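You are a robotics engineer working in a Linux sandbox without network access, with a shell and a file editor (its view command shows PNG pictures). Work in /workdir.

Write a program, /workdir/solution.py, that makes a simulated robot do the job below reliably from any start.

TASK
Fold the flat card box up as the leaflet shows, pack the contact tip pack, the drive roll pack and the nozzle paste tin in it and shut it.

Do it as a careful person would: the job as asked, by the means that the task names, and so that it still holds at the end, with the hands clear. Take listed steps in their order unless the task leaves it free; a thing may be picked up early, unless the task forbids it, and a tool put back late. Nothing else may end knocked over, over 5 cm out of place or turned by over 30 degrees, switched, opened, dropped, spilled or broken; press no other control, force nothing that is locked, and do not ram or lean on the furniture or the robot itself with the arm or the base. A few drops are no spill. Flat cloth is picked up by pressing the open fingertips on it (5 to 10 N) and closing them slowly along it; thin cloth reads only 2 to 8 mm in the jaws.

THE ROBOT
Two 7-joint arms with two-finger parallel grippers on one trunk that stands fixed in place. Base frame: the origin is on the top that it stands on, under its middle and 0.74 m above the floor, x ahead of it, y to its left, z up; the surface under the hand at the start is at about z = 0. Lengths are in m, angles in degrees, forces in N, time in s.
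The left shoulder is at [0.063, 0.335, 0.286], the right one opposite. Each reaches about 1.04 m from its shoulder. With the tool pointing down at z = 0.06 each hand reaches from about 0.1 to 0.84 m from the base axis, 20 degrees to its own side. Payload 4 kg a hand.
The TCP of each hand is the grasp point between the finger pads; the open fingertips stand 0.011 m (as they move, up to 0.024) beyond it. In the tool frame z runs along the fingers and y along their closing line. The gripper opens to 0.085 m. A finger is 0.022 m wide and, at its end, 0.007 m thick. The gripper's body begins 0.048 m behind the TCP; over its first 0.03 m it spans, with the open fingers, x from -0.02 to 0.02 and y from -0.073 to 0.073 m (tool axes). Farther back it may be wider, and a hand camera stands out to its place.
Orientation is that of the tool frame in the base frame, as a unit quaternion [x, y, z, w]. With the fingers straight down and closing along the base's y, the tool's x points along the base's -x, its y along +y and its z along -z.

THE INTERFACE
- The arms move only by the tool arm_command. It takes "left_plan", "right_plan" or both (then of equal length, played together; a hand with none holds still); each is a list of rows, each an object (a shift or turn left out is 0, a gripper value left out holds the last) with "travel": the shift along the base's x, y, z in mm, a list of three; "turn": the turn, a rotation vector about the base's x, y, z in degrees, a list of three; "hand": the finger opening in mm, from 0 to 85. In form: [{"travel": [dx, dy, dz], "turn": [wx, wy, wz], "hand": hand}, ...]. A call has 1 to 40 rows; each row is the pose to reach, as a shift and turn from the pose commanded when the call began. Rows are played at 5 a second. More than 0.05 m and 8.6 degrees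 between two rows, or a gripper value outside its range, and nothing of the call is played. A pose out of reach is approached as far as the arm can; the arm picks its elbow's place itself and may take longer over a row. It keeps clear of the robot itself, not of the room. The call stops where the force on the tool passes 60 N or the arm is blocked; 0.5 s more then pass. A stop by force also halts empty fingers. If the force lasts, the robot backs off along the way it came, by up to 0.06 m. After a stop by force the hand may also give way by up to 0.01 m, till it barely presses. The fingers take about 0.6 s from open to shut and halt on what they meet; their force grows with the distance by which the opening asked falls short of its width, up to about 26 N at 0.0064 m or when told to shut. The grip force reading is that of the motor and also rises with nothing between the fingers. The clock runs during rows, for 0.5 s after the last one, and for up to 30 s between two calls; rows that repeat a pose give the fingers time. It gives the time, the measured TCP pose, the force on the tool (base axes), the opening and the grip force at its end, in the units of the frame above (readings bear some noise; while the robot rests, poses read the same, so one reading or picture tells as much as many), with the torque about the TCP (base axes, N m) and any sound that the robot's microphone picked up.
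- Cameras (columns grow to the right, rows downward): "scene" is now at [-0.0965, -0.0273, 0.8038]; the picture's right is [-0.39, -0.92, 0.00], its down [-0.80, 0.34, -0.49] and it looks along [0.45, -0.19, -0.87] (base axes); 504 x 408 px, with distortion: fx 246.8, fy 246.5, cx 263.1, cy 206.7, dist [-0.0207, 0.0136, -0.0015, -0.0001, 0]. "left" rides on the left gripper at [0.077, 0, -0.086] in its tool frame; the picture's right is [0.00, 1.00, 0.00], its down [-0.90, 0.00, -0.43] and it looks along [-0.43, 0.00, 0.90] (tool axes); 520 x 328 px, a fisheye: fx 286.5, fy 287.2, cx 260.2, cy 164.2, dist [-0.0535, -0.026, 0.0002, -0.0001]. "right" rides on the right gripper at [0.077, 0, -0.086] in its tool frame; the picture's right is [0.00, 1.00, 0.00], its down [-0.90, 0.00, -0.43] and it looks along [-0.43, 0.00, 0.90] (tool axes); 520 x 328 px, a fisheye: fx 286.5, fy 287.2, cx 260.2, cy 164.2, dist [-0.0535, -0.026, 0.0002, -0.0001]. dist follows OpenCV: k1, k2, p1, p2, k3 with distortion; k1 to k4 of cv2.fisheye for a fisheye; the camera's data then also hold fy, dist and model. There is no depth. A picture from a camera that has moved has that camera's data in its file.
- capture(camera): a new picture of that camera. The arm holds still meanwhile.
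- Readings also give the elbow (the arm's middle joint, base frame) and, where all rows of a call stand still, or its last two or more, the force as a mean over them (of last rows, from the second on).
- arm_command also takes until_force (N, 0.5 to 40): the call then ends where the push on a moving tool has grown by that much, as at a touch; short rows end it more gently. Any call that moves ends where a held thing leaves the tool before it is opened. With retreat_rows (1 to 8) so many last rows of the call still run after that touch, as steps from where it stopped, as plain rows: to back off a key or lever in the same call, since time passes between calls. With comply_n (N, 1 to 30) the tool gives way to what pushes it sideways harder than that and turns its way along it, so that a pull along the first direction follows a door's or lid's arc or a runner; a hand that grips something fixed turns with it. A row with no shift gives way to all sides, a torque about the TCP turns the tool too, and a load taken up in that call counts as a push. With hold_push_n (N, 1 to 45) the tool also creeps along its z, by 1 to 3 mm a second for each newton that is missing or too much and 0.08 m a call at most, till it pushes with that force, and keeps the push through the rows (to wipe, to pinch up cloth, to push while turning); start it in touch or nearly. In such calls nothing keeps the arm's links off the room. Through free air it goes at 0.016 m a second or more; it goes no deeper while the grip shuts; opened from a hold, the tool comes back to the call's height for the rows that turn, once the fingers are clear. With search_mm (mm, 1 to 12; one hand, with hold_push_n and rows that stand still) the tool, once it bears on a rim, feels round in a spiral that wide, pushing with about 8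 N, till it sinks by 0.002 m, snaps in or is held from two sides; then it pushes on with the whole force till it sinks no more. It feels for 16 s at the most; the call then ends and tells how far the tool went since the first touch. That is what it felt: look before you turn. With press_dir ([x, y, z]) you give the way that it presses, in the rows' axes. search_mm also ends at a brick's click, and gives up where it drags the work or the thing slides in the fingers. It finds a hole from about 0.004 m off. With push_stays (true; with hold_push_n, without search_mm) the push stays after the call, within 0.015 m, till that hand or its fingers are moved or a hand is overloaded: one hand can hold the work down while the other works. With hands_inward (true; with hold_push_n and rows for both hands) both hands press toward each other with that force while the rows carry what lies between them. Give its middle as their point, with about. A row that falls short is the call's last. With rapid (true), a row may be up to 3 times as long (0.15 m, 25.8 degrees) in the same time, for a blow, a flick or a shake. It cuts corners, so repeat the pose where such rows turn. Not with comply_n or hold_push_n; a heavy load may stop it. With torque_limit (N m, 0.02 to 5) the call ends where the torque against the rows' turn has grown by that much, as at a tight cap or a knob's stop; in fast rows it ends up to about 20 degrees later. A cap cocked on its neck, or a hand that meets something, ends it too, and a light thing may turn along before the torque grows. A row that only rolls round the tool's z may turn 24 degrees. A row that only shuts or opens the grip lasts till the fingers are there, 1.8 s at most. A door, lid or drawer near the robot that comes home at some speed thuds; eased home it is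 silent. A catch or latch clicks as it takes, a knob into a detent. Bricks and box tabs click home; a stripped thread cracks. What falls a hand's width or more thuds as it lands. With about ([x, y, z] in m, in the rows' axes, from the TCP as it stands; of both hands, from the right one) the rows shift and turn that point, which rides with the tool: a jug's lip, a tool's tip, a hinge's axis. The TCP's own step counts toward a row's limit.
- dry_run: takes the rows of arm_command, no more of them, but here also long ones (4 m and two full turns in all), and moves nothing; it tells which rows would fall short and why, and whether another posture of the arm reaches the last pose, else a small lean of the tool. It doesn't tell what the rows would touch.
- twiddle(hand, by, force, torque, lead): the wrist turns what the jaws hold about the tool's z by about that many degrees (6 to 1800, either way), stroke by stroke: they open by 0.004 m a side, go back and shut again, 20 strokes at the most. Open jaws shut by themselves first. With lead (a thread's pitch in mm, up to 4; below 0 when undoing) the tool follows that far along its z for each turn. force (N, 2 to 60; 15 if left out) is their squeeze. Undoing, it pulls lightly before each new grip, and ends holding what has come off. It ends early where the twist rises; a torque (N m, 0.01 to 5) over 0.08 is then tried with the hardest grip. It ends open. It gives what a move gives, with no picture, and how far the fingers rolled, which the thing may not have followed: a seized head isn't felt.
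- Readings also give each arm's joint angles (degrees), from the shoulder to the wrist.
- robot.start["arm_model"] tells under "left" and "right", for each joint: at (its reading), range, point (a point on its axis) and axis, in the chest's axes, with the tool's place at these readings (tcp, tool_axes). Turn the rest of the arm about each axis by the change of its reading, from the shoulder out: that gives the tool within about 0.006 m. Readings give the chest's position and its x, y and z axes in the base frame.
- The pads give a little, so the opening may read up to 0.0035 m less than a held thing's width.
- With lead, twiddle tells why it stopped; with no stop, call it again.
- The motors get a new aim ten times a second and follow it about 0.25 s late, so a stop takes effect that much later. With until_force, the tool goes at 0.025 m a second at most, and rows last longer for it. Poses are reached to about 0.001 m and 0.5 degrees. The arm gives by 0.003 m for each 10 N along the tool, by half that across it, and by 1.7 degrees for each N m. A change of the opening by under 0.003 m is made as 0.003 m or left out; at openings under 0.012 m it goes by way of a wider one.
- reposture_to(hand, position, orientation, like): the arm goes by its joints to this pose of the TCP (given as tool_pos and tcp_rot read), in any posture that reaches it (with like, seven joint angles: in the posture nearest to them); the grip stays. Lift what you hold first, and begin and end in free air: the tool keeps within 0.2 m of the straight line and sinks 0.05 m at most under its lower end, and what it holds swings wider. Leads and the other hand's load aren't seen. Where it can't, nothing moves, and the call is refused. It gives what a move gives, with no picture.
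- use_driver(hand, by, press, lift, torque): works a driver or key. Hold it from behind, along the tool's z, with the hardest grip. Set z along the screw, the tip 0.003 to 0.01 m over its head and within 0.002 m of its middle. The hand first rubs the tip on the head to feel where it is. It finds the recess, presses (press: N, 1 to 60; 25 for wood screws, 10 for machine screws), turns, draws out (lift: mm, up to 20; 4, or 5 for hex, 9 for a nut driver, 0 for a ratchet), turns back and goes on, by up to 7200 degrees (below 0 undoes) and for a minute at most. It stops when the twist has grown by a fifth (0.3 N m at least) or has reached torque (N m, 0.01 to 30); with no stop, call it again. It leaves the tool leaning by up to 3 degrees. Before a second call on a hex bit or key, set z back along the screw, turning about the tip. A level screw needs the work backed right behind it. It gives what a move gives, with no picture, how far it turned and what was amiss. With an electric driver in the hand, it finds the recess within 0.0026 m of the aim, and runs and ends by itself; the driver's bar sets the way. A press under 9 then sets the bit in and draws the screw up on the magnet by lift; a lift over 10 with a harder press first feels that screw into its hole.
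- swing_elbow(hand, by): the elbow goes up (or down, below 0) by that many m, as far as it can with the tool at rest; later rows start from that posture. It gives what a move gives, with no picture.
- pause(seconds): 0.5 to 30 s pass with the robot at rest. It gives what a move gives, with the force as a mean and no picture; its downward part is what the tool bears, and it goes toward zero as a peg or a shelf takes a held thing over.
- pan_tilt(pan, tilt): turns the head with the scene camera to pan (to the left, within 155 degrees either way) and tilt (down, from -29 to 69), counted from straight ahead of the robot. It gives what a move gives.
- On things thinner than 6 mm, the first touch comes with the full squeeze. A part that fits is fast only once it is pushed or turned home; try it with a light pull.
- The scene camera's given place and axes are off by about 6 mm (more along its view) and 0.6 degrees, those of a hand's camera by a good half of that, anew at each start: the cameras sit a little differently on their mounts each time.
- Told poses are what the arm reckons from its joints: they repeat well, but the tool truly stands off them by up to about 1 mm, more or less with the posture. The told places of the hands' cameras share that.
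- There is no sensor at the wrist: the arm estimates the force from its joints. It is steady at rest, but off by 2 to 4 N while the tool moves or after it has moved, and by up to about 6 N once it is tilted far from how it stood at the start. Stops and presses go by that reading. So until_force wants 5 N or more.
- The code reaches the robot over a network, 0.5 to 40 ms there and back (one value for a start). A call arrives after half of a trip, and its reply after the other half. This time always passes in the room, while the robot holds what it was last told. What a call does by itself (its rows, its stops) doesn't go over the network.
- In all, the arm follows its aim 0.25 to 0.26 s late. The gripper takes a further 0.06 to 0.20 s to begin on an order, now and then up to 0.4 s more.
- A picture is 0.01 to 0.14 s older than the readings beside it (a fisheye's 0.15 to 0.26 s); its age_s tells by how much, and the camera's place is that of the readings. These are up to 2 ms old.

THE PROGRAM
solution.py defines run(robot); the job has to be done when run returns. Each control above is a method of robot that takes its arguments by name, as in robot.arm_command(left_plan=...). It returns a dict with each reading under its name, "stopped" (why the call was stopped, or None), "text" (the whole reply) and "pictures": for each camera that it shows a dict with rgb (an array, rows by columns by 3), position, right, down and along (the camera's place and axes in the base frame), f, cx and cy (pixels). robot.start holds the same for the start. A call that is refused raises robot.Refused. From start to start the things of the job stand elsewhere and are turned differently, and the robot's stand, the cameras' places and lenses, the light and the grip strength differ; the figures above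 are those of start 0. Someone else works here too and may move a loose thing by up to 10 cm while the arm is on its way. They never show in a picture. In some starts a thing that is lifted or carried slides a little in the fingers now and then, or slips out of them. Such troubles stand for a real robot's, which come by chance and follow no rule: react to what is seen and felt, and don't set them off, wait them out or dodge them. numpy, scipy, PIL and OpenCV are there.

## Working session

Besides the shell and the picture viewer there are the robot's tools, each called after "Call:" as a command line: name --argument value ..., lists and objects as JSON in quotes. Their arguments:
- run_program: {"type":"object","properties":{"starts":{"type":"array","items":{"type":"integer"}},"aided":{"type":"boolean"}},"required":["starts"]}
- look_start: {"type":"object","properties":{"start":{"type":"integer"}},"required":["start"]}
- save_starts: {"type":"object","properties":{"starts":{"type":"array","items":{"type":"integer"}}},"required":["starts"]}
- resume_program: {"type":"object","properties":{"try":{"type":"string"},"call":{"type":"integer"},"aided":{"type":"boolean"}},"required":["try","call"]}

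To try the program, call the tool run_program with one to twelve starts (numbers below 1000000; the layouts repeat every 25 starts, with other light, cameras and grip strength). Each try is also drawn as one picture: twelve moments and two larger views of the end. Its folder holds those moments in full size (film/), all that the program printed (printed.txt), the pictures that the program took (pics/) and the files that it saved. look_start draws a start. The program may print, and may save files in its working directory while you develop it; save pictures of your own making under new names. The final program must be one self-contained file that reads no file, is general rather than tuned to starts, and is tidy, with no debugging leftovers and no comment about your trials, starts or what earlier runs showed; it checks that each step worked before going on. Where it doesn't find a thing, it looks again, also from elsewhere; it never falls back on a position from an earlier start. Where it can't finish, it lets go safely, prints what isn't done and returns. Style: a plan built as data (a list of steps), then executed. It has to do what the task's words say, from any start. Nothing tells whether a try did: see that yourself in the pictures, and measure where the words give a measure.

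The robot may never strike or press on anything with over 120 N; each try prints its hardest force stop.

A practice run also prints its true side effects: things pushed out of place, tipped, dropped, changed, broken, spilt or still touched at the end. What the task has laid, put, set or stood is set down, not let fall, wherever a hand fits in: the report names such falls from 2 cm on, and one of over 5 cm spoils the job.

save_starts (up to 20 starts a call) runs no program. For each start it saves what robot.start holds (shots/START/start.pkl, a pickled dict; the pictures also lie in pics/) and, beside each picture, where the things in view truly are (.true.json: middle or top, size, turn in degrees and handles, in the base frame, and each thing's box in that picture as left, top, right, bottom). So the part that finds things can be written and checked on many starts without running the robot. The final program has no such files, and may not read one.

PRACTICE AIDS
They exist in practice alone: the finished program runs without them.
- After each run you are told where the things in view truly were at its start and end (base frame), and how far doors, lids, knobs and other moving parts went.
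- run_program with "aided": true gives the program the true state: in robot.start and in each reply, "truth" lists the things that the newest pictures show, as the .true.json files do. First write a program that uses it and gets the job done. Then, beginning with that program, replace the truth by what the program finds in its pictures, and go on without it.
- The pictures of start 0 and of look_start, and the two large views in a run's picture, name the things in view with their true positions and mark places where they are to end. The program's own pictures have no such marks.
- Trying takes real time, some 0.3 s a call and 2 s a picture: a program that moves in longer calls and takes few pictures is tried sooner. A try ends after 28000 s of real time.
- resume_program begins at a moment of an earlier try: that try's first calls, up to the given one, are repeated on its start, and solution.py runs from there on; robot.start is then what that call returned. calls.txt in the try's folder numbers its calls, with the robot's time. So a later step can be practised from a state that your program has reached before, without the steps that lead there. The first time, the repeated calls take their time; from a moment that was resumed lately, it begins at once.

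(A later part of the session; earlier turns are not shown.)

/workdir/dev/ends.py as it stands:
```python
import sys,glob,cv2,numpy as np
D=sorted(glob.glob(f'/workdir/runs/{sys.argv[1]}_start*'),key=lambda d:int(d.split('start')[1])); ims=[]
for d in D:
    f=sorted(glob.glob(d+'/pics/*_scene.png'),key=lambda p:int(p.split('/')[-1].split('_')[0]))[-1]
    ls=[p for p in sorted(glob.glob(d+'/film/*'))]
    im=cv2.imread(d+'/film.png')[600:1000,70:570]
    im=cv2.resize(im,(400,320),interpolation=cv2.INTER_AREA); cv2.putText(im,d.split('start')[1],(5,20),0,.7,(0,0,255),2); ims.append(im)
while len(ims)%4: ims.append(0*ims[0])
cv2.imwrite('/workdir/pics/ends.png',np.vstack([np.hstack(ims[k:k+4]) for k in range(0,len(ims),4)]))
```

Call:
run_program --starts '[13312,25624,30000,31001,32002,33003,34004,35005,36006,37007,38008,39009]'

```text
start 13312: the program ran to its end; ended at 989 s after 654 calls; force stops 0; side effects: none; picture: runs/099_start13312/film.png
truly, at the start (base frame, m): flat card box middle [0.281, -0.35, 0.002], turned 39.0 degrees; contact tip pack middle [0.43, -0.714, 0.009], turned -146.0 degrees; flat card box inside top [0.28, -0.348, 0.003], turned 39.0 degrees; drive roll pack middle [0.392, -0.583, 0.009], turned -179.0 degrees; nozzle paste tin middle [0.612, -0.626, 0.01], turned -98.0 degrees; leaflet middle [0.491, -0.063, 0.133], turned -47.0 degrees; flat card box inner wall middle [0.383, -0.476, 0.002], turned to -0.0 degrees (shut 90.0, open 0.0); flat card box wall top middle [0.365, -0.453, 0.002], turned to -0.0 degrees (shut 90.0, open 0.0); flat card box front wall middle [0.346, -0.43, 0.002], turned to -0.0 degrees (shut 90.0, open 0.0); flat card box left front ear middle [0.258, -0.5, 0.002], turned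 to -0.0 degrees (shut 90.0, open 0.0); flat card box right front ear middle [0.434, -0.358, 0.002], turned to -0.0 degrees (shut 90.0, open 0.0); flat card box right back ear middle [0.305, -0.199, 0.002], turned to 0.0 degrees (shut 90.0, open 0.0); flat card box right side middle [0.369, -0.278, 0.002], turned to -0.0 degrees (shut 90.0, open 0.0); flat card box left side middle [0.193, -0.421, 0.002], turned to -0.0 degrees (shut 90.0, open 0.0); flat card box right lid wing middle [0.232, -0.126, 0.002], turned to 0.0 degrees (shut 90.0, open 0.0)
truly, at the end (base frame, m): flat card box inside top [0.431, -0.369, 0.003], turned 74.0 degrees; flat card box left side middle [0.409, -0.452, 0.028], turned to 90.9 degrees (shut 90.0, open 0.0); flat card box wall top middle [0.504, -0.39, 0.055], turned to 81.3 degrees (shut 90.0, open 0.0); flat card box lid middle [0.426, -0.368, 0.051], turned to 94.7 degrees (shut 90.0, open 0.0); leaflet middle [0.491, -0.063, 0.133], turned -47.0 degrees; flat card box inner wall middle [0.5, -0.389, 0.029], turned to 97.8 degrees (shut 90.0, open 0.0); flat card box front wall middle [0.507, -0.391, 0.028], turned to 89.5 degrees (shut 90.0, open 0.0); flat card box lid flap middle [0.496, -0.387, 0.026], turned to 85.1 degrees (shut 90.0, open 0.0); flat card box back wall middle [0.358, -0.348, 0.028], turned to 87.8 degrees (shut 90.0, open 0.0); flat card box right lid wing middle [0.451, -0.29, 0.031], turned to 92.3 degrees (shut 90.0, open 0.0); flat card box right side middle [0.456, -0.287, 0.028], turned to 90.9 degrees (shut 90.0, open 0.0)
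truly, parts that move: flat card box inner wall turns from 90 (shut) to 0 (open) degrees: -0 at the start, -0 to 109.3 on the way, 97.8 at the end; flat card box wall top turns from 90 (shut) to 0 (open) degrees: -0 at the start, -0 to 96.8 on the way, 81.3 at the end; flat card box front wall turns from 90 (shut) to 0 (open) degrees: -0 at the start, -0.1 to 90.5 on the way, 89.5 at the end; flat card box left front ear turns from 90 (shut) to 0 (open) degrees: -0 at the start, -74.1 to 172 on the way, 89.6 at the end; flat card box right front ear turns from 90 (shut) to 0 (open) degrees: -0 at the start, -76.2 to 172 on the way, 89.6 at the end; flat card box right back ear turns from 90 (shut) to 0 (open) degrees: 0 at the start, -76.2 to 172 on the way, 90.7 at the end; flat card box right side turns from 90 (shut) to 0 (open) degrees: -0 at the start, -0 to 160.3 on the way, 90.9 at the end; flat card box left side turns from 90 (shut) to 0 (open) degrees: -0 at the start, -0 to 159.7 on the way, 90.9 at the end
Done: raise the right side
Done: raise the left side
Done: fold the right front ear in
Done: fold the left front ear in
Done: fold the right back ear in
Done: fold the left back ear in
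Done: roll the front wall over the ears and lock it
Done: bend the lid's flap up as a handle
Done: fold the back wall up and lay the lid back
Done: fold the lid's right wing
Done: fold the lid's flap
Done: fold the lid's left wing
Done: pack the contact tip pack
Done: pack the drive roll pack
Done: pack the nozzle paste tin
Done: shut the lid and tuck it in

start 25624: the program ran to its end; ended at 1115 s after 722 calls; force stops 0; side effects: none; picture: runs/099_start25624/film.png
truly, at the start (base frame, m): flat card box middle [0.255, -0.331, 0.002], turned 54.0 degrees; contact tip pack middle [0.461, -0.638, 0.009], turned -64.0 degrees; flat card box inside top [0.254, -0.33, 0.003], turned 54.0 degrees; drive roll pack middle [0.421, -0.558, 0.009], turned -140.0 degrees; nozzle paste tin middle [0.551, -0.564, 0.01], turned 108.0 degrees; leaflet middle [0.45, -0.132, 0.133], turned -49.0 degrees; flat card box inner wall middle [0.387, -0.427, 0.002], turned to -0.0 degrees (shut 90.0, open 0.0); flat card box left front ear middle [0.272, -0.483, 0.002], turned to -0.0 degrees (shut 90.0, open 0.0); flat card box wall top middle [0.363, -0.41, 0.002], turned to -0.0 degrees (shut 90.0, open 0.0); flat card box right back ear middle [0.239, -0.18, 0.002], turned to 0.0 degrees (shut 90.0, open 0.0); flat card box right side middle [0.322, -0.24, 0.002], turned to -0.0 degrees (shut 90.0, open 0.0); flat card box front wall middle [0.339, -0.392, 0.002], turned to -0.0 degrees (shut 90.0, open 0.0); flat card box right lid wing middle [0.15, -0.129, 0.002], turned to 0.0 degrees (shut 90.0, open 0.0); flat card box right front ear middle [0.405, -0.3, 0.002], turned to -0.0 degrees (shut 90.0, open 0.0); flat card box left side middle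 [0.189, -0.423, 0.002], turned to -0.0 degrees (shut 90.0, open 0.0)
truly, at the end (base frame, m): flat card box middle [0.312, -0.353, 0.002], turned 153.0 degrees; leaflet middle [0.45, -0.132, 0.133], turned -49.0 degrees; flat card box back wall middle [0.276, -0.422, 0.028], turned to 87.7 degrees (shut 90.0, open 0.0); flat card box wall top middle [0.345, -0.287, 0.055], turned to 80.2 degrees (shut 90.0, open 0.0); flat card box left lid wing middle [0.382, -0.393, 0.034], turned to 92.0 degrees (shut 90.0, open 0.0); flat card box left side middle [0.388, -0.392, 0.028], turned to 90.8 degrees (shut 90.0, open 0.0); flat card box lid middle [0.308, -0.359, 0.054], turned to 92.8 degrees (shut 90.0, open 0.0); flat card box front wall middle [0.347, -0.284, 0.028], turned to 89.6 degrees (shut 90.0, open 0.0); flat card box inner wall middle [0.343, -0.291, 0.03], turned to 98.9 degrees (shut 90.0, open 0.0); flat card box lid flap middle [0.341, -0.295, 0.031], turned to 87.0 degrees (shut 90.0, open 0.0); flat card box right side middle [0.235, -0.313, 0.028], turned to 90.0 degrees (shut 90.0, open 0.0)
truly, parts that move: flat card box inner wall turns from 90 (shut) to 0 (open) degrees: -0 at the start, -0 to 108.6 on the way, 98.9 at the end; flat card box left front ear turns from 90 (shut) to 0 (open) degrees: -0 at the start, -74.1 to 172 on the way, 89.6 at the end; flat card box wall top turns from 90 (shut) to 0 (open) degrees: -0 at the start, -0 to 92 on the way, 80.2 at the end; flat card box right back ear turns from 90 (shut) to 0 (open) degrees: 0 at the start, -73.7 to 172 on the way, 90.4 at the end; flat card box right side turns from 90 (shut) to 0 (open) degrees: -0 at the start, -0 to 159.5 on the way, 90 at the end; flat card box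 front wall turns from 90 (shut) to 0 (open) degrees: -0 at the start, -0.1 to 90.6 on the way, 89.6 at the end; flat card box right lid wing turns from 90 (shut) to 0 (open) degrees: 0 at the start, 0 to 158.1 on the way, 92.6 at the end; flat card box right front ear turns from 90 (shut) to 0 (open) degrees: -0 at the start, -73.8 to 172 on the way, 89.6 at the end
Done: raise the right side
Setback: the box cannot be slid to its place
Done: raise the left side
Done: fold the right back ear in
Done: fold the left back ear in
Done: fold the right front ear in
Done: fold the left front ear in
Done: roll the front wall over the ears and lock it
Done: bend the lid's flap up as a handle
Done: fold the back wall up and lay the lid back
Done: fold the lid's flap
Done: fold the lid's right wing
Done: fold the lid's left wing
Done: pack the contact tip pack
Done: pack the drive roll pack
Done: pack the nozzle paste tin
Done: shut the lid and tuck it in

start 30000: the program ran to its end; ended at 1272 s after 830 calls; force stops 0; side effects: none; picture: runs/099_start30000/film.png
truly, at the start (base frame, m): flat card box middle [0.186, -0.211, 0.002], turned 45.0 degrees; contact tip pack middle [0.438, -0.366, 0.009], turned -162.0 degrees; flat card box inside top [0.184, -0.21, 0.003], turned 45.0 degrees; drive roll pack middle [0.445, -0.519, 0.009], turned 74.0 degrees; nozzle paste tin middle [0.328, -0.471, 0.01], turned 32.0 degrees; leaflet middle [0.347, -0.036, 0.133], turned -48.0 degrees; flat card box right front ear middle [0.338, -0.205, 0.002], turned to -0.0 degrees (shut 90.0, open 0.0); flat card box inner wall middle [0.3, -0.327, 0.002], turned to -0.0 degrees (shut 90.0, open 0.0); flat card box right side middle [0.266, -0.132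, 0.002], turned to -0.0 degrees (shut 90.0, open 0.0); flat card box wall top middle [0.279, -0.306, 0.002], turned to -0.0 degrees (shut 90.0, open 0.0); flat card box left front ear middle [0.178, -0.364, 0.002], turned to -0.0 degrees (shut 90.0, open 0.0); flat card box front wall middle [0.258, -0.285, 0.002], turned to -0.0 degrees (shut 90.0, open 0.0)
truly, at the end (base frame, m): flat card box middle [0.303, -0.369, 0.002], turned -111.0 degrees; leaflet middle [0.347, -0.036, 0.133], turned -48.0 degrees; flat card box right side middle [0.273, -0.45, 0.028], turned to 90.4 degrees (shut 90.0, open 0.0); flat card box left side middle [0.334, -0.288, 0.028], turned to 90.1 degrees (shut 90.0, open 0.0); flat card box lid middle [0.31, -0.372, 0.054], turned to 92.5 degrees (shut 90.0, open 0.0); flat card box back wall middle [0.376, -0.397, 0.028], turned to 87.7 degrees (shut 90.0, open 0.0); flat card box wall top middle [0.235, -0.343, 0.055], turned to 80.9 degrees (shut 90.0, open 0.0); flat card box lid flap middle [0.242, -0.346, 0.032], turned to 87.3 degrees (shut 90.0, open 0.0); flat card box front wall middle [0.231, -0.342, 0.028], turned to 89.5 degrees (shut 90.0, open 0.0)
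truly, parts that move: flat card box right front ear turns from 90 (shut) to 0 (open) degrees: -0 at the start, -71.8 to 172.1 on the way, 89.6 at the end; flat card box inner wall turns from 90 (shut) to 0 (open) degrees: -0 at the start, -0 to 108.9 on the way, 98.2 at the end; flat card box right side turns from 90 (shut) to 0 (open) degrees: -0 at the start, -0 to 158.9 on the way, 90.4 at the end; flat card box wall top turns from 90 (shut) to 0 (open) degrees: -0 at the start, -0 to 98.5 on the way, 80.9 at the end; flat card box left front ear turns from 90 (shut) to 0 (open) degrees: -0 at the start, -73.3 to 172.1 on the way, 89.6 at the end; flat card box front wall turns from 90 (shut) to 0 (open) degrees: -0 at the start, -0.2 to 90.6 on the way, 89.5 at the end; flat card box right back ear turns from 90 (shut) to 0 (open) degrees: 0 at the start, -71.8 to 172.1 on the way, 90.2 at the end; flat card box back wall turns from 90 (shut) to 0 (open) degrees: -0 at the start, -0.5 to 90.5 on the way, 87.7 at the end
Done: raise the right side
Setback: the contact tip pack is not where it was
Setback: the drive roll pack is not where it was
Done: set the nozzle paste tin aside
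Once more: set the contact tip pack aside
Done: set the contact tip pack aside
Once more: set the drive roll pack aside
Done: set the drive roll pack aside
Done: raise the left side
Done: fold the left back ear in
Done: fold the right back ear in
Done: fold the right front ear in
Done: fold the left front ear in
Done: roll the front wall over the ears and lock it
Done: bend the lid's flap up as a handle
Setback: the box cannot be slid to its place
Done: fold the back wall up and lay the lid back
Done: fold the lid's right wing
Done: fold the lid's flap
Done: fold the lid's left wing
Done: pack the contact tip pack
Done: pack the drive roll pack
Done: pack the nozzle paste tin
Done: shut the lid and tuck it in

start 31001: the program ran to its end; ended at 1203 s after 787 calls; force stops 0; side effects: none; picture: runs/099_start31001/film.png
truly, at the start (base frame, m): flat card box middle [0.166, 0.147, 0.002], turned 174.0 degrees; contact tip pack middle [0.255, 0.374, 0.009], turned -73.0 degrees; flat card box inside top [0.166, 0.146, 0.003], turned 174.0 degrees; drive roll pack middle [0.205, 0.482, 0.009], turned -174.0 degrees; nozzle paste tin middle [0.211, 0.615, 0.01], turned 180.0 degrees; flat card box left back ear middle [0.268, 0.034, 0.002], turned to 0.0 degrees (shut 90.0, open 0.0); flat card box left side middle [0.278, 0.136, 0.002], turned to -0.0 degrees (shut 90.0, open 0.0); flat card box left lid wing middle [0.247, -0.066, 0.002], turned to 0.0 degrees (shut 90.0, open 0.0); flat card box back wall middle [0.155, 0.045, 0.002], turned to -0.0 degrees (shut 90.0, open 0.0); flat card box left front ear middle [0.288, 0.238, 0.002], turned to -0.0 degrees (shut 90.0, open 0.0); flat card box lid middle [0.145, -0.053, 0.002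], turned to 0.0 degrees (shut 90.0, open 0.0); flat card box lid flap middle [0.136, -0.146, 0.002], turned to 0.0 degrees (shut 90.0, open 0.0); flat card box front wall middle [0.176, 0.25, 0.002], turned to -0.0 degrees (shut 90.0, open 0.0)
truly, at the end (base frame, m): flat card box middle [0.226, 0.19, 0.002], turned -178.0 degrees; flat card box left back ear middle [0.285, 0.118, 0.028], turned to 89.9 degrees (shut 90.0, open 0.0); flat card box wall top middle [0.223, 0.263, 0.055], turned to 80.2 degrees (shut 90.0, open 0.0); flat card box front wall middle [0.223, 0.267, 0.028], turned to 89.6 degrees (shut 90.0, open 0.0); flat card box inner wall middle [0.223, 0.26, 0.03], turned to 98.9 degrees (shut 90.0, open 0.0); flat card box back wall middle [0.228, 0.112, 0.028], turned to 87.7 degrees (shut 90.0, open 0.0); flat card box lid flap middle [0.224, 0.255, 0.032], turned to 87.3 degrees (shut 90.0, open 0.0); flat card box left lid wing middle [0.307, 0.188, 0.034], turned to 92.3 degrees (shut 90.0, open 0.0); flat card box left side middle [0.312, 0.192, 0.028], turned to 89.9 degrees (shut 90.0, open 0.0); flat card box lid middle [0.226, 0.183, 0.054], turned to 92.4 degrees (shut 90.0, open 0.0); flat card box right side middle [0.139, 0.187, 0.028], turned to 90.7 degrees (shut 90.0, open 0.0)
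truly, parts that move: flat card box left back ear turns from 90 (shut) to 0 (open) degrees: 0 at the start, -74.4 to 172.1 on the way, 89.9 at the end; flat card box left side turns from 90 (shut) to 0 (open) degrees: -0 at the start, -0 to 159.8 on the way, 89.9 at the end; flat card box left lid wing turns from 90 (shut) to 0 (open) degrees: 0 at the start, 0 to 157.8 on the way, 92.3 at the end; flat card box back wall turns from 90 (shut) to 0 (open) degrees: -0 at the start, -0.2 to 90.5 on the way, 87.7 at the end; flat card box left front ear turns from 90 (shut) to 0 (open) degrees: -0 at the start, -74.4 to 172.1 on the way, 89.6 at the end; flat card box lid turns from 90 (shut) to 0 (open) degrees: 0 at the start, -0.3 to 92.4 on the way, 92.4 at the end; flat card box lid flap turns from 90 (shut) to 0 (open) degrees: 0 at the start, -21.8 to 119.2 on the way, 87.3 at the end; flat card box front wall turns from 90 (shut) to 0 (open) degrees: -0 at the start, -0.1 to 90.6 on the way, 89.6 at the end
Done: raise the right side
Done: raise the left side
Done: fold the left front ear in
Done: fold the right front ear in
Done: fold the right back ear in
Done: fold the left back ear in
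Done: roll the front wall over the ears and lock it
Done: bend the lid's flap up as a handle
Done: fold the back wall up and lay the lid back
Done: fold the lid's flap
Done: fold the lid's left wing
Done: fold the lid's right wing
Done: pack the contact tip pack
Done: pack the drive roll pack
Done: pack the nozzle paste tin
Done: shut the lid and tuck it in

start 32002: the program ran to its end; ended at 1070 s after 715 calls; force stops 0; side effects: none; picture: runs/099_start32002/film.png
truly, at the start (base frame, m): flat card box middle [0.279, -0.358, 0.002], turned 55.0 degrees; contact tip pack middle [0.396, -0.56, 0.009], turned -160.0 degrees; flat card box inside top [0.277, -0.357, 0.003], turned 55.0 degrees; drive roll pack middle [0.522, -0.445, 0.009], turned 44.0 degrees; nozzle paste tin middle [0.575, -0.619, 0.01], turned 76.0 degrees; leaflet middle [0.506, -0.158, 0.133], turned -36.0 degrees; flat card box inner wall middle [0.411, -0.452, 0.002], turned to -0.0 degrees (shut 90.0, open 0.0); flat card box wall top middle [0.387, -0.435, 0.002], turned to -0.0 degrees (shut 90.0, open 0.0); flat card box left front ear middle [0.297, -0.509, 0.002], turned to -0.0 degrees (shut 90.0, open 0.0); flat card box front wall middle [0.363, -0.418, 0.002], turned to -0.0 degrees (shut 90.0, open 0.0); flat card box right front ear middle [0.428, -0.325, 0.002], turned to -0.0 degrees (shut 90.0, open 0.0); flat card box left side middle [0.213, -0.45, 0.002], turned to -0.0 degrees (shut 90.0, open 0.0); flat card box right side middle [0.344, -0.266, 0.002], turned to -0.0 degrees (shut 90.0, open 0.0); flat card box right back ear middle [0.261, -0.206, 0.002], turned to 0.0 degrees (shut 90.0, open 0.0)
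truly, at the end (base frame, m): flat card box middle [0.323, -0.354, 0.002], turned 134.0 degrees; flat card box left back ear middle [0.31, -0.446, 0.028], turned to 90.6 degrees (shut 90.0, open 0.0); flat card box left lid wing middle [0.377, -0.415, 0.034], turned to 93.2 degrees (shut 90.0, open 0.0); flat card box left side middle [0.383, -0.416, 0.028], turned to 90.8 degrees (shut 90.0, open 0.0); flat card box back wall middle [0.267, -0.408, 0.028], turned to 87.7 degrees (shut 90.0, open 0.0); flat card box lid middle [0.318, -0.359, 0.054], turned to 92.5 degrees (shut 90.0, open 0.0); flat card box wall top middle [0.376, -0.303, 0.055], turned to 79.9 degrees (shut 90.0, open 0.0); leaflet middle [0.506, -0.158, 0.133], turned -36.0 degrees; flat card box lid flap middle [0.37, -0.309, 0.032], turned to 87.2 degrees (shut 90.0, open 0.0); flat card box inner wall middle [0.373, -0.306, 0.03], turned to 99.2 degrees (shut 90.0, open 0.0); flat card box front wall middle [0.378, -0.301, 0.028], turned to 89.6 degrees (shut 90.0, open 0.0); flat card box right lid wing middle [0.264, -0.299, 0.034], turned to 92.9 degrees (shut 90.0, open 0.0); flat card box right side middle [0.263, -0.292, 0.028], turned to 89.7 degrees (shut 90.0, open 0.0)
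truly, parts that move: flat card box inner wall turns from 90 (shut) to 0 (open) degrees: -0 at the start, -0 to 109 on the way, 99.2 at the end; flat card box wall top turns from 90 (shut) to 0 (open) degrees: -0 at the start, -0 to 91.8 on the way, 79.9 at the end; flat card box left front ear turns from 90 (shut) to 0 (open) degrees: -0 at the start, -73.4 to 172.1 on the way, 89.6 at the end; flat card box front wall turns from 90 (shut) to 0 (open) degrees: -0 at the start, -0.1 to 91.1 on the way, 89.6 at the end; flat card box right front ear turns from 90 (shut) to 0 (open) degrees: -0 at the start, -69.7 to 172 on the way, 89.6 at the end; flat card box left side turns from 90 (shut) to 0 (open) degrees: -0 at the start, -0 to 159.4 on the way, 90.8 at the end; flat card box right side turns from 90 (shut) to 0 (open) degrees: -0 at the start, -0 to 158.3 on the way, 89.7 at the end; flat card box right back ear turns from 90 (shut) to 0 (open) degrees: 0 at the start, -69.7 to 172 on the way, 90.2 at the end
Done: raise the right side
Done: raise the left side
Done: fold the left front ear in
Done: fold the right back ear in
Done: fold the left back ear in
Done: fold the right front ear in
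Done: roll the front wall over the ears and lock it
Done: bend the lid's flap up as a handle
Done: fold the back wall up and lay the lid back
Done: fold the lid's flap
Done: fold the lid's left wing
Done: fold the lid's right wing
Done: pack the contact tip pack
Setback: the fingers did not close on the drive roll pack
Once more: pack the drive roll pack
Done: pack the drive roll pack
Done: pack the nozzle paste tin
Done: shut the lid and tuck it in

start 33003: the program ran to its end; ended at 1087 s after 706 calls; force stops 0; side effects: none; picture: runs/099_start33003/film.png
truly, at the start (base frame, m): flat card box middle [0.212, -0.255, 0.002], turned 54.0 degrees; contact tip pack middle [0.249, -0.542, 0.009], turned 168.0 degrees; flat card box inside top [0.211, -0.254, 0.003], turned 54.0 degrees; drive roll pack middle [0.441, -0.374, 0.009], turned 118.0 degrees; nozzle paste tin middle [0.384, -0.522, 0.01], turned 131.0 degrees; leaflet middle [0.496, -0.1, 0.133], turned -51.0 degrees; flat card box right front ear middle [0.361, -0.223, 0.002], turned to -0.0 degrees (shut 90.0, open 0.0); flat card box inner wall middle [0.344, -0.35, 0.002], turned to -0.0 degrees (shut 90.0, open 0.0); flat card box right side middle [0.278, -0.163, 0.002], turned to -0.0 degrees (shut 90.0, open 0.0); flat card box wall top middle [0.32, -0.333, 0.002], turned to -0.0 degrees (shut 90.0, open 0.0); flat card box left front ear middle [0.229, -0.406, 0.002], turned to -0.0 degrees (shut 90.0, open 0.0); flat card box front wall middle [0.296, -0.315, 0.002], turned to -0.0 degrees (shut 90.0, open 0.0); flat card box right back ear middle [0.195, -0.103, 0.002], turned to 0.0 degrees (shut 90.0, open 0.0); flat card box left side middle [0.146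, -0.347, 0.002], turned to -0.0 degrees (shut 90.0, open 0.0); flat card box back wall middle [0.128, -0.194, 0.002], turned to -0.0 degrees (shut 90.0, open 0.0); flat card box right lid wing middle [0.106, -0.052, 0.002], turned to 0.0 degrees (shut 90.0, open 0.0)
truly, at the end (base frame, m): flat card box inside top [0.35, -0.337, 0.003], turned 35.0 degrees; leaflet middle [0.496, -0.1, 0.133], turned -51.0 degrees
truly, parts that move: flat card box right front ear turns from 90 (shut) to 0 (open) degrees: -0 at the start, -76.3 to 172 on the way, 89.6 at the end; flat card box inner wall turns from 90 (shut) to 0 (open) degrees: -0 at the start, -0 to 108.7 on the way, 98.4 at the end; flat card box right side turns from 90 (shut) to 0 (open) degrees: -0 at the start, -0 to 160.3 on the way, 89.8 at the end; flat card box wall top turns from 90 (shut) to 0 (open) degrees: -0 at the start, -0 to 95 on the way, 80.7 at the end; flat card box left front ear turns from 90 (shut) to 0 (open) degrees: -0 at the start, -75.8 to 172.1 on the way, 89.6 at the end; flat card box front wall turns from 90 (shut) to 0 (open) degrees: -0 at the start, -0 to 90.5 on the way, 89.5 at the end; flat card box right back ear turns from 90 (shut) to 0 (open) degrees: 0 at the start, -76.2 to 172 on the way, 91 at the end; flat card box left side turns from 90 (shut) to 0 (open) degrees: -0 at the start, -0 to 160.2 on the way, 90.5 at the end
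Done: raise the right side
Done: raise the left side
Done: fold the right front ear in
Done: fold the right back ear in
Done: fold the left front ear in
Done: fold the left back ear in
Done: roll the front wall over the ears and lock it
Done: bend the lid's flap up as a handle
Done: fold the back wall up and lay the lid back
Done: fold the lid's left wing
Done: fold the lid's right wing
Done: fold the lid's flap
Setback: the contact tip pack is not where it was
Once more: pack the contact tip pack
Done: pack the contact tip pack
Done: pack the drive roll pack
Done: pack the nozzle paste tin
Done: shut the lid and tuck it in

start 34004: the program ran to its end; ended at 1026 s after 681 calls; force stops 0; side effects: none; picture: runs/099_start34004/film.png
truly, at the start (base frame, m): flat card box middle [0.312, -0.304, 0.002], turned 65.0 degrees; contact tip pack middle [0.554, -0.432, 0.009], turned -88.0 degrees; flat card box inside top [0.31, -0.303, 0.003], turned 65.0 degrees; drive roll pack middle [0.451, -0.591, 0.009], turned 137.0 degrees; nozzle paste tin middle [0.393, -0.641, 0.01], turned 107.0 degrees; leaflet middle [0.486, -0.093, 0.133], turned -48.0 degrees; flat card box left front ear middle [0.357, -0.449, 0.002], turned to -0.0 degrees (shut 90.0, open 0.0); flat card box inner wall middle [0.459, -0.372, 0.002], turned to -0.0 degrees (shut 90.0, open 0.0); flat card box wall top middle [0.432, -0.359, 0.002], turned to -0.0 degrees (shut 90.0, open 0.0); flat card box front wall middle [0.405, -0.347, 0.002], turned to -0.0 degrees (shut 90.0, open 0.0); flat card box left side middle [0.264, -0.406, 0.002], turned to -0.0 degrees (shut 90.0, open 0.0); flat card box right front ear middle [0.452, -0.244, 0.002], turned to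 -0.0 degrees (shut 90.0, open 0.0); flat card box right side middle [0.359, -0.201, 0.002], turned to -0.0 degrees (shut 90.0, open 0.0); flat card box left back ear middle [0.171, -0.363, 0.002], turned to 0.0 degrees (shut 90.0, open 0.0); flat card box back wall middle [0.218, -0.26, 0.002], turned to -0.0 degrees (shut 90.0, open 0.0); flat card box right back ear middle [0.266, -0.158, 0.002], turned to 0.0 degrees (shut 90.0, open 0.0)
truly, at the end (base frame, m): flat card box middle [0.343, -0.298, 0.002], turned -131.0 degrees; flat card box right lid wing middle [0.293, -0.362, 0.034], turned to 93.3 degrees (shut 90.0, open 0.0); leaflet middle [0.486, -0.093, 0.133], turned -48.0 degrees; flat card box right side middle [0.287, -0.363, 0.028], turned to 90.0 degrees (shut 90.0, open 0.0); flat card box wall top middle [0.288, -0.25, 0.055], turned to 81.5 degrees (shut 90.0, open 0.0); flat card box front wall middle [0.285, -0.248, 0.028], turned to 89.5 degrees (shut 90.0, open 0.0); flat card box inner wall middle [0.29, -0.252, 0.029], turned to 97.6 degrees (shut 90.0, open 0.0); flat card box lid flap middle [0.294, -0.255, 0.032], turned to 87.2 degrees (shut 90.0, open 0.0); flat card box back wall middle [0.402, -0.349, 0.028], turned to 87.7 degrees (shut 90.0, open 0.0); flat card box lid middle [0.349, -0.303, 0.054], turned to 92.6 degrees (shut 90.0, open 0.0); flat card box left side middle [0.4, -0.232, 0.028], turned to 90.0 degrees (shut 90.0, open 0.0)
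truly, parts that move: flat card box left front ear turns from 90 (shut) to 0 (open) degrees: -0 at the start, -72.6 to 172 on the way, 89.6 at the end; flat card box inner wall turns from 90 (shut) to 0 (open) degrees: -0 at the start, -0 to 109 on the way, 97.6 at the end; flat card box wall top turns from 90 (shut) to 0 (open) degrees: -0 at the start, -0 to 92.1 on the way, 81.5 at the end; flat card box front wall turns from 90 (shut) to 0 (open) degrees: -0 at the start, -0.1 to 90.5 on the way, 89.5 at the end; flat card box left side turns from 90 (shut) to 0 (open) degrees: -0 at the start, -0 to 159.2 on the way, 90 at the end; flat card box right front ear turns from 90 (shut) to 0 (open) degrees: -0 at the start, -71.2 to 172 on the way, 89.6 at the end; flat card box right side turns from 90 (shut) to 0 (open) degrees: -0 at the start, -0 to 158.7 on the way, 90 at the end; flat card box left back ear turns from 90 (shut) to 0 (open) degrees: 0 at the start, -72.6 to 172 on the way, 90.6 at the end
Done: raise the right side
Done: raise the left side
Done: fold the right back ear in
Done: fold the left front ear in
Done: fold the right front ear in
Done: fold the left back ear in
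Done: roll the front wall over the ears and lock it
Done: bend the lid's flap up as a handle
Done: fold the back wall up and lay the lid back
Done: fold the lid's flap
Done: fold the lid's right wing
Done: fold the lid's left wing
Done: pack the contact tip pack
Done: pack the drive roll pack
Done: pack the nozzle paste tin
Done: shut the lid and tuck it in

start 35005: the program ran to its end; ended at 1097 s after 693 calls; force stops 0; side effects: none; picture: runs/099_start35005/film.png
truly, at the start (base frame, m): flat card box middle [0.274, -0.418, 0.002], turned 53.0 degrees; contact tip pack middle [0.557, -0.499, 0.009], turned -125.0 degrees; flat card box inside top [0.273, -0.417, 0.003], turned 53.0 degrees; drive roll pack middle [0.468, -0.67, 0.009], turned 155.0 degrees; nozzle paste tin middle [0.389, -0.617, 0.01], turned 118.0 degrees; leaflet middle [0.468, -0.148, 0.133], turned -54.0 degrees; flat card box left front ear middle [0.287, -0.57, 0.002], turned to -0.0 degrees (shut 90.0, open 0.0); flat card box left side middle [0.206, -0.508, 0.002], turned to -0.0 degrees (shut 90.0, open 0.0); flat card box inner wall middle [0.404, -0.516, 0.002], turned to -0.0 degrees (shut 90.0, open 0.0); flat card box wall top middle [0.38, -0.498, 0.002], turned to -0.0 degrees (shut 90.0, open 0.0); flat card box front wall middle [0.356, -0.48, 0.002], turned to -0.0 degrees (shut 90.0, open 0.0); flat card box left back ear middle [0.124, -0.445, 0.002], turned to 0.0 degrees (shut 90.0, open 0.0)
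truly, at the end (base frame, m): flat card box middle [0.304, -0.337, 0.002], turned 153.0 degrees; leaflet middle [0.468, -0.148, 0.133], turned -54.0 degrees; flat card box back wall middle [0.268, -0.406, 0.028], turned to 87.9 degrees (shut 90.0, open 0.0); flat card box wall top middle [0.338, -0.272, 0.055], turned to 80.8 degrees (shut 90.0, open 0.0); flat card box front wall middle [0.339, -0.269, 0.028], turned to 89.5 degrees (shut 90.0, open 0.0); flat card box left lid wing middle [0.374, -0.378, 0.034], turned to 92.2 degrees (shut 90.0, open 0.0); flat card box inner wall middle [0.336, -0.275, 0.029], turned to 98.3 degrees (shut 90.0, open 0.0); flat card box lid flap middle [0.334, -0.279, 0.031], turned to 87.3 degrees (shut 90.0, open 0.0); flat card box left side middle [0.38, -0.377, 0.028], turned to 91.3 degrees (shut 90.0, open 0.0); flat card box lid middle [0.301, -0.343, 0.054], turned to 92.5 degrees (shut 90.0, open 0.0); flat card box right side middle [0.228, -0.297, 0.028], turned to 90.6 degrees (shut 90.0, open 0.0)
truly, parts that move: flat card box left front ear turns from 90 (shut) to 0 (open) degrees: -0 at the start, -73.7 to 172.1 on the way, 89.6 at the end; flat card box left side turns from 90 (shut) to 0 (open) degrees: -0 at the start, -0 to 159.5 on the way, 91.3 at the end; flat card box inner wall turns from 90 (shut) to 0 (open) degrees: -0 at the start, -0 to 109.4 on the way, 98.3 at the end; flat card box wall top turns from 90 (shut) to 0 (open) degrees: -0 at the start, -0 to 95.5 on the way, 80.8 at the end; flat card box front wall turns from 90 (shut) to 0 (open) degrees: -0 at the start, -0.1 to 90.5 on the way, 89.5 at the end; flat card box left back ear turns from 90 (shut) to 0 (open) degrees: 0 at the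 start, -73.6 to 172.1 on the way, 92.3 at the end; flat card box right side turns from 90 (shut) to 0 (open) degrees: -0 at the start, -0 to 159.7 on the way, 90.6 at the end; flat card box right front ear turns from 90 (shut) to 0 (open) degrees: -0 at the start, -74.3 to 172.1 on the way, 89.6 at the end
Done: raise the right side
Done: raise the left side
Done: fold the left back ear in
Done: fold the right front ear in
Done: fold the left front ear in
Once more: fold the right back ear in
Done: fold the right back ear in
Done: roll the front wall over the ears and lock it
Done: bend the lid's flap up as a handle
Done: fold the back wall up and lay the lid back
Done: fold the lid's flap
Done: fold the lid's left wing
Done: fold the lid's right wing
Done: pack the contact tip pack
Done: pack the drive roll pack
Done: pack the nozzle paste tin
Done: shut the lid and tuck it in

start 36006: the program ran to its end; ended at 1069 s after 684 calls; force stops 0; side effects: none; picture: runs/099_start36006/film.png
truly, at the start (base frame, m): flat card box middle [0.294, -0.431, 0.002], turned 17.0 degrees; contact tip pack middle [0.444, -0.634, 0.009], turned -123.0 degrees; flat card box inside top [0.294, -0.43, 0.003], turned 17.0 degrees; drive roll pack middle [0.516, -0.501, 0.009], turned -87.0 degrees; nozzle paste tin middle [0.558, -0.682, 0.01], turned -128.0 degrees; leaflet middle [0.455, -0.091, 0.133], turned -63.0 degrees; flat card box inner wall middle [0.342, -0.587, 0.002], turned to -0.0 degrees (shut 90.0, open 0.0); flat card box wall top middle [0.333, -0.559, 0.002], turned to -0.0 degrees (shut 90.0, open 0.0); flat card box right front ear middle [0.432, -0.496, 0.002], turned to -0.0 degrees (shut 90.0, open 0.0); flat card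 box front wall middle [0.324, -0.53, 0.002], turned to -0.0 degrees (shut 90.0, open 0.0); flat card box left front ear middle [0.216, -0.563, 0.002], turned to -0.0 degrees (shut 90.0, open 0.0); flat card box right side middle [0.402, -0.398, 0.002], turned to -0.0 degrees (shut 90.0, open 0.0); flat card box right lid wing middle [0.332, -0.206, 0.002], turned to 0.0 degrees (shut 90.0, open 0.0); flat card box left side middle [0.186, -0.465, 0.002], turned to -0.0 degrees (shut 90.0, open 0.0); flat card box right back ear middle [0.372, -0.3, 0.002], turned to 0.0 degrees (shut 90.0, open 0.0); flat card box lid flap middle [0.207, -0.15, 0.002], turned to 0.0 degrees (shut 90.0, open 0.0)
truly, at the end (base frame, m): flat card box middle [0.206, -0.129, 0.002], turned -164.0 degrees; flat card box wall top middle [0.185, -0.058, 0.055], turned to 82.5 degrees (shut 90.0, open 0.0); flat card box front wall middle [0.184, -0.055, 0.028], turned to 89.5 degrees (shut 90.0, open 0.0); flat card box inner wall middle [0.186, -0.062, 0.029], turned to 96.6 degrees (shut 90.0, open 0.0); flat card box lid flap middle [0.187, -0.066, 0.031], turned to 87.0 degrees (shut 90.0, open 0.0); flat card box lid middle [0.207, -0.135, 0.054], turned to 92.7 degrees (shut 90.0, open 0.0); flat card box left side middle [0.288, -0.104, 0.028], turned to 90.2 degrees (shut 90.0, open 0.0); flat card box right lid wing middle [0.129, -0.155, 0.034], turned to 93.3 degrees (shut 90.0, open 0.0); flat card box right side middle [0.123, -0.153, 0.028], turned to 90.6 degrees (shut 90.0, open 0.0); leaflet middle [0.455, -0.091, 0.133], turned -63.0 degrees
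truly, parts that move: flat card box inner wall turns from 90 (shut) to 0 (open) degrees: -0 at the start, -0 to 108.8 on the way, 96.6 at the end; flat card box wall top turns from 90 (shut) to 0 (open) degrees: -0 at the start, -0 to 98.1 on the way, 82.5 at the end; flat card box right front ear turns from 90 (shut) to 0 (open) degrees: -0 at the start, -70.7 to 172 on the way, 89.6 at the end; flat card box front wall turns from 90 (shut) to 0 (open) degrees: -0 at the start, -0.1 to 91 on the way, 89.5 at the end; flat card box left front ear turns from 90 (shut) to 0 (open) degrees: -0 at the start, -71.4 to 172 on the way, 89.6 at the end; flat card box right side turns from 90 (shut) to 0 (open) degrees: -0 at the start, -0 to 158.6 on the way, 90.6 at the end; flat card box right lid wing turns from 90 (shut) to 0 (open) degrees: 0 at the start, 0 to 159.2 on the way, 93.3 at the end; flat card box left side turns from 90 (shut) to 0 (open) degrees: -0 at the start, -0 to 158.8 on the way, 90.2 at the end
Done: raise the right side
Done: raise the left side
Done: fold the right back ear in
Done: fold the left back ear in
Done: fold the right front ear in
Done: fold the left front ear in
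Done: roll the front wall over the ears and lock it
Done: bend the lid's flap up as a handle
Done: fold the back wall up and lay the lid back
Done: fold the lid's left wing
Done: fold the lid's flap
Done: fold the lid's right wing
Done: pack the contact tip pack
Done: pack the drive roll pack
Done: pack the nozzle paste tin
Done: shut the lid and tuck it in

start 37007: the program ran to its end; ended at 1062 s after 691 calls; force stops 0; side effects: none; picture: runs/099_start37007/film.png
truly, at the start (base frame, m): flat card box middle [0.283, -0.418, 0.002], turned 28.0 degrees; contact tip pack middle [0.497, -0.547, 0.009], turned -136.0 degrees; flat card box inside top [0.282, -0.416, 0.003], turned 28.0 degrees; drive roll pack middle [0.608, -0.633, 0.009], turned 99.0 degrees; nozzle paste tin middle [0.424, -0.654, 0.01], turned -11.0 degrees; flat card box right front ear middle [0.431, -0.455, 0.002], turned to -0.0 degrees (shut 90.0, open 0.0); flat card box inner wall middle [0.359, -0.561, 0.002], turned to -0.0 degrees (shut 90.0, open 0.0); flat card box wall top middle [0.345, -0.535, 0.002], turned to -0.0 degrees (shut 90.0, open 0.0); leaflet middle [0.538, -0.102, 0.133], turned -32.0 degrees; flat card box front wall middle [0.331, -0.509, 0.002], turned to -0.0 degrees (shut 90.0, open 0.0); flat card box right side middle [0.382, -0.364, 0.002], turned to -0.0 degrees (shut 90.0, open 0.0); flat card box right lid wing middle [0.276, -0.189, 0.002], turned to 0.0 degrees (shut 90.0, open 0.0); flat card box left front ear middle [0.231, -0.561, 0.002], turned to -0.0 degrees (shut 90.0, open 0.0); flat card box right back ear middle [0.334, -0.274, 0.002], turned to 0.0 degrees (shut 90.0, open 0.0); flat card box lid flap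 middle [0.144, -0.158, 0.002], turned to 0.0 degrees (shut 90.0, open 0.0); flat card box lid middle [0.188, -0.24, 0.002], turned to 0.0 degrees (shut 90.0, open 0.0)
truly, at the end (base frame, m): flat card box wall top middle [0.505, -0.36, 0.055], turned to 79.9 degrees (shut 90.0, open 0.0); leaflet middle [0.538, -0.102, 0.133], turned -32.0 degrees; flat card box left lid wing middle [0.407, -0.413, 0.032], turned to 92.6 degrees (shut 90.0, open 0.0); flat card box lid middle [0.429, -0.335, 0.052], turned to 94.0 degrees (shut 90.0, open 0.0); flat card box left side middle [0.409, -0.419, 0.028], turned to 91.0 degrees (shut 90.0, open 0.0); flat card box inner wall middle [0.502, -0.358, 0.03], turned to 99.2 degrees (shut 90.0, open 0.0); flat card box front wall middle [0.509, -0.361, 0.028], turned to 89.6 degrees (shut 90.0, open 0.0); flat card box lid flap middle [0.498, -0.357, 0.028], turned to 85.8 degrees (shut 90.0, open 0.0); flat card box back wall middle [0.361, -0.314, 0.028], turned to 87.8 degrees (shut 90.0, open 0.0); flat card box right lid wing middle [0.456, -0.259, 0.032], turned to 92.4 degrees (shut 90.0, open 0.0); flat card box right side middle [0.461, -0.255, 0.028], turned to 91.2 degrees (shut 90.0, open 0.0)
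truly, parts that move: flat card box right front ear turns from 90 (shut) to 0 (open) degrees: -0 at the start, -73.8 to 172 on the way, 89.6 at the end; flat card box inner wall turns from 90 (shut) to 0 (open) degrees: -0 at the start, -0 to 109.7 on the way, 99.2 at the end; flat card box wall top turns from 90 (shut) to 0 (open) degrees: -0 at the start, -0 to 91.7 on the way, 79.9 at the end; flat card box front wall turns from 90 (shut) to 0 (open) degrees: -0 at the start, -0.1 to 90.5 on the way, 89.6 at the end; flat card box right side turns from 90 (shut) to 0 (open) degrees: -0 at the start, -0 to 159.6 on the way, 91.2 at the end; flat card box right lid wing turns from 90 (shut) to 0 (open) degrees: 0 at the start, 0 to 158.8 on the way, 92.4 at the end; flat card box left front ear turns from 90 (shut) to 0 (open) degrees: -0 at the start, -72.7 to 172 on the way, 89.6 at the end; flat card box right back ear turns from 90 (shut) to 0 (open) degrees: 0 at the start, -73.8 to 172 on the way, 90.1 at the end
Done: raise the right side
Done: raise the left side
Done: fold the right back ear in
Done: fold the left back ear in
Done: fold the left front ear in
Done: fold the right front ear in
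Done: roll the front wall over the ears and lock it
Done: bend the lid's flap up as a handle
Done: fold the back wall up and lay the lid back
Done: fold the lid's flap
Done: fold the lid's right wing
Done: fold the lid's left wing
Setback: the arm stopped in row 3 (right hand): the held thing left the tool; the commanded pose is now the measured one
Once more: pack the contact tip pack
Done: pack the contact tip pack
Done: pack the drive roll pack
Done: pack the nozzle paste tin
Done: shut the lid and tuck it in

start 38008: the program ran to its end; ended at 935 s after 624 calls; force stops 0; side effects: none; picture: runs/099_start38008/film.png
truly, at the start (base frame, m): flat card box middle [0.286, -0.347, 0.002], turned 68.0 degrees; contact tip pack middle [0.452, -0.555, 0.009], turned 114.0 degrees; flat card box inside top [0.284, -0.347, 0.003], turned 68.0 degrees; drive roll pack middle [0.419, -0.672, 0.009], turned -45.0 degrees; nozzle paste tin middle [0.558, -0.474, 0.01], turned -59.0 degrees; flat card box inner wall middle [0.436, -0.409, 0.002], turned to -0.0 degrees (shut 90.0, open 0.0); flat card box wall top middle [0.409, -0.398, 0.002], turned to -0.0 degrees (shut 90.0, open 0.0); flat card box left front ear middle [0.337, -0.491, 0.002], turned to -0.0 degrees (shut 90.0, open 0.0); flat card box front wall middle [0.381, -0.387, 0.002], turned to -0.0 degrees (shut 90.0, open 0.0); leaflet middle [0.501, -0.138, 0.133], turned -47.0 degrees; flat card box left side middle [0.242, -0.452, 0.002], turned to -0.0 degrees (shut 90.0, open 0.0); flat card box right front ear middle [0.424, -0.282, 0.002], turned to -0.0 degrees (shut 90.0, open 0.0); flat card box right side middle [0.329, -0.243, 0.002], turned to -0.0 degrees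 (shut 90.0, open 0.0); flat card box left back ear middle [0.148, -0.412, 0.002], turned to 0.0 degrees (shut 90.0, open 0.0); flat card box back wall middle [0.19, -0.308, 0.002], turned to -0.0 degrees (shut 90.0, open 0.0); flat card box right back ear middle [0.234, -0.204, 0.002], turned to 0.0 degrees (shut 90.0, open 0.0)
truly, at the end (base frame, m): flat card box middle [0.34, -0.314, 0.002], turned 158.0 degrees; leaflet middle [0.501, -0.138, 0.133], turned -47.0 degrees; flat card box wall top middle [0.368, -0.246, 0.055], turned to 80.6 degrees (shut 90.0, open 0.0); flat card box front wall middle [0.369, -0.243, 0.028], turned to 89.5 degrees (shut 90.0, open 0.0); flat card box inner wall middle [0.366, -0.25, 0.03], turned to 98.5 degrees (shut 90.0, open 0.0); flat card box lid flap middle [0.364, -0.254, 0.032], turned to 87.2 degrees (shut 90.0, open 0.0)
truly, parts that move: flat card box inner wall turns from 90 (shut) to 0 (open) degrees: -0 at the start, -0 to 109.2 on the way, 98.5 at the end; flat card box wall top turns from 90 (shut) to 0 (open) degrees: -0 at the start, -0 to 96.4 on the way, 80.6 at the end; flat card box left front ear turns from 90 (shut) to 0 (open) degrees: -0 at the start, -72.2 to 172.1 on the way, 89.6 at the end; flat card box front wall turns from 90 (shut) to 0 (open) degrees: -0 at the start, -0.1 to 91 on the way, 89.5 at the end; flat card box left side turns from 90 (shut) to 0 (open) degrees: -0 at the start, -0 to 159.1 on the way, 89.7 at the end; flat card box right front ear turns from 90 (shut) to 0 (open) degrees: -0 at the start, -75.1 to 172.1 on the way, 89.6 at the end; flat card box right side turns from 90 (shut) to 0 (open) degrees: -0 at the start, -0 to 159.9 on the way, 91 at the end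; flat card box left back ear turns from 90 (shut) to 0 (open) degrees: 0 at the start, -72.1 to 172.1 on the way, 90.2 at the end
Done: raise the right side
Done: raise the left side
Done: fold the right back ear in
Done: fold the left front ear in
Done: fold the left back ear in
Done: fold the right front ear in
Done: roll the front wall over the ears and lock it
Done: bend the lid's flap up as a handle
Done: fold the back wall up and lay the lid back
Done: fold the lid's left wing
Done: fold the lid's flap
Done: fold the lid's right wing
Done: pack the contact tip pack
Done: pack the drive roll pack
Done: pack the nozzle paste tin
Done: shut the lid and tuck it in

start 39009: the program ran to its end; ended at 1136 s after 743 calls; force stops 0; side effects: none; picture: runs/099_start39009/film.png
truly, at the start (base frame, m): flat card box middle [0.184, -0.057, 0.002], turned -174.0 degrees; contact tip pack middle [0.215, 0.224, 0.009], turned -176.0 degrees; flat card box inside top [0.184, -0.059, 0.003], turned -174.0 degrees; drive roll pack middle [0.036, 0.155, 0.009], turned 165.0 degrees; nozzle paste tin middle [0.269, 0.147, 0.01], turned -27.0 degrees; flat card box left side middle [0.297, -0.045, 0.002], turned to -0.0 degrees (shut 90.0, open 0.0); flat card box left front ear middle [0.285, 0.057, 0.002], turned to -0.0 degrees (shut 90.0, open 0.0); flat card box left back ear middle [0.308, -0.147, 0.002], turned to 0.0 degrees (shut 90.0, open 0.0); flat card box left lid wing middle [0.308, -0.249, 0.002], turned to 0.0 degrees (shut 90.0, open 0.0); flat card box front wall middle [0.173, 0.045, 0.002], turned to -0.0 degrees (shut 90.0, open 0.0); flat card box back wall middle [0.195, -0.16, 0.002], turned to -0.0 degrees (shut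 90.0, open 0.0); flat card box wall top middle [0.17, 0.075, 0.002], turned to -0.0 degrees (shut 90.0, open 0.0); flat card box inner wall middle [0.167, 0.104, 0.002], turned to -0.0 degrees (shut 90.0, open 0.0); flat card box lid middle [0.206, -0.257, 0.002], turned to 0.0 degrees (shut 90.0, open 0.0)
truly, at the end (base frame, m): flat card box middle [0.238, 0.006, 0.002], turned 180.0 degrees; flat card box left lid wing middle [0.319, 0.002, 0.034], turned to 93.2 degrees (shut 90.0, open 0.0); flat card box left side middle [0.324, 0.006, 0.028], turned to 90.5 degrees (shut 90.0, open 0.0); flat card box lid middle [0.238, -0.001, 0.054], turned to 92.6 degrees (shut 90.0, open 0.0); flat card box wall top middle [0.239, 0.08, 0.055], turned to 79.5 degrees (shut 90.0, open 0.0); flat card box back wall middle [0.238, -0.071, 0.028], turned to 87.7 degrees (shut 90.0, open 0.0); flat card box front wall middle [0.239, 0.083, 0.028], turned to 89.6 degrees (shut 90.0, open 0.0); flat card box inner wall middle [0.239, 0.076, 0.03], turned to 99.6 degrees (shut 90.0, open 0.0); flat card box lid flap middle [0.239, 0.072, 0.032], turned to 87.1 degrees (shut 90.0, open 0.0); flat card box right side middle [0.152, 0.007, 0.028], turned to 90.5 degrees (shut 90.0, open 0.0)
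truly, parts that move: flat card box left side turns from 90 (shut) to 0 (open) degrees: -0 at the start, -0 to 159.1 on the way, 90.5 at the end; flat card box left front ear turns from 90 (shut) to 0 (open) degrees: -0 at the start, -72.2 to 172 on the way, 89.6 at the end; flat card box left back ear turns from 90 (shut) to 0 (open) degrees: 0 at the start, -72.2 to 172 on the way, 90.4 at the end; flat card box left lid wing turns from 90 (shut) to 0 (open) degrees: 0 at the start, 0 to 158.8 on the way, 93.2 at the end; flat card box front wall turns from 90 (shut) to 0 (open) degrees: -0 at the start, -0.1 to 90.6 on the way, 89.6 at the end; flat card box back wall turns from 90 (shut) to 0 (open) degrees: -0 at the start, -0.2 to 90.5 on the way, 87.7 at the end; flat card box wall top turns from 90 (shut) to 0 (open) degrees: -0 at the start, -0.1 to 91.3 on the way, 79.5 at the end; flat card box inner wall turns from 90 (shut) to 0 (open) degrees: -0 at the start, -0 to 109.5 on the way, 99.6 at the end
Done: raise the right side
Done: raise the left side
Done: fold the left front ear in
Done: fold the right front ear in
Done: fold the right back ear in
Done: fold the left back ear in
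Done: roll the front wall over the ears and lock it
Done: bend the lid's flap up as a handle
Done: fold the back wall up and lay the lid back
Done: fold the lid's flap
Setback: the box is not where it was
Once more: fold the lid's left wing
Done: fold the lid's left wing
Done: fold the lid's right wing
Done: pack the contact tip pack
Done: pack the drive roll pack
Done: pack the nozzle paste tin
Done: shut the lid and tuck it in
```

```bash
cd /workdir; python3 dev/ends.py 099
```

```text
(no output)
```

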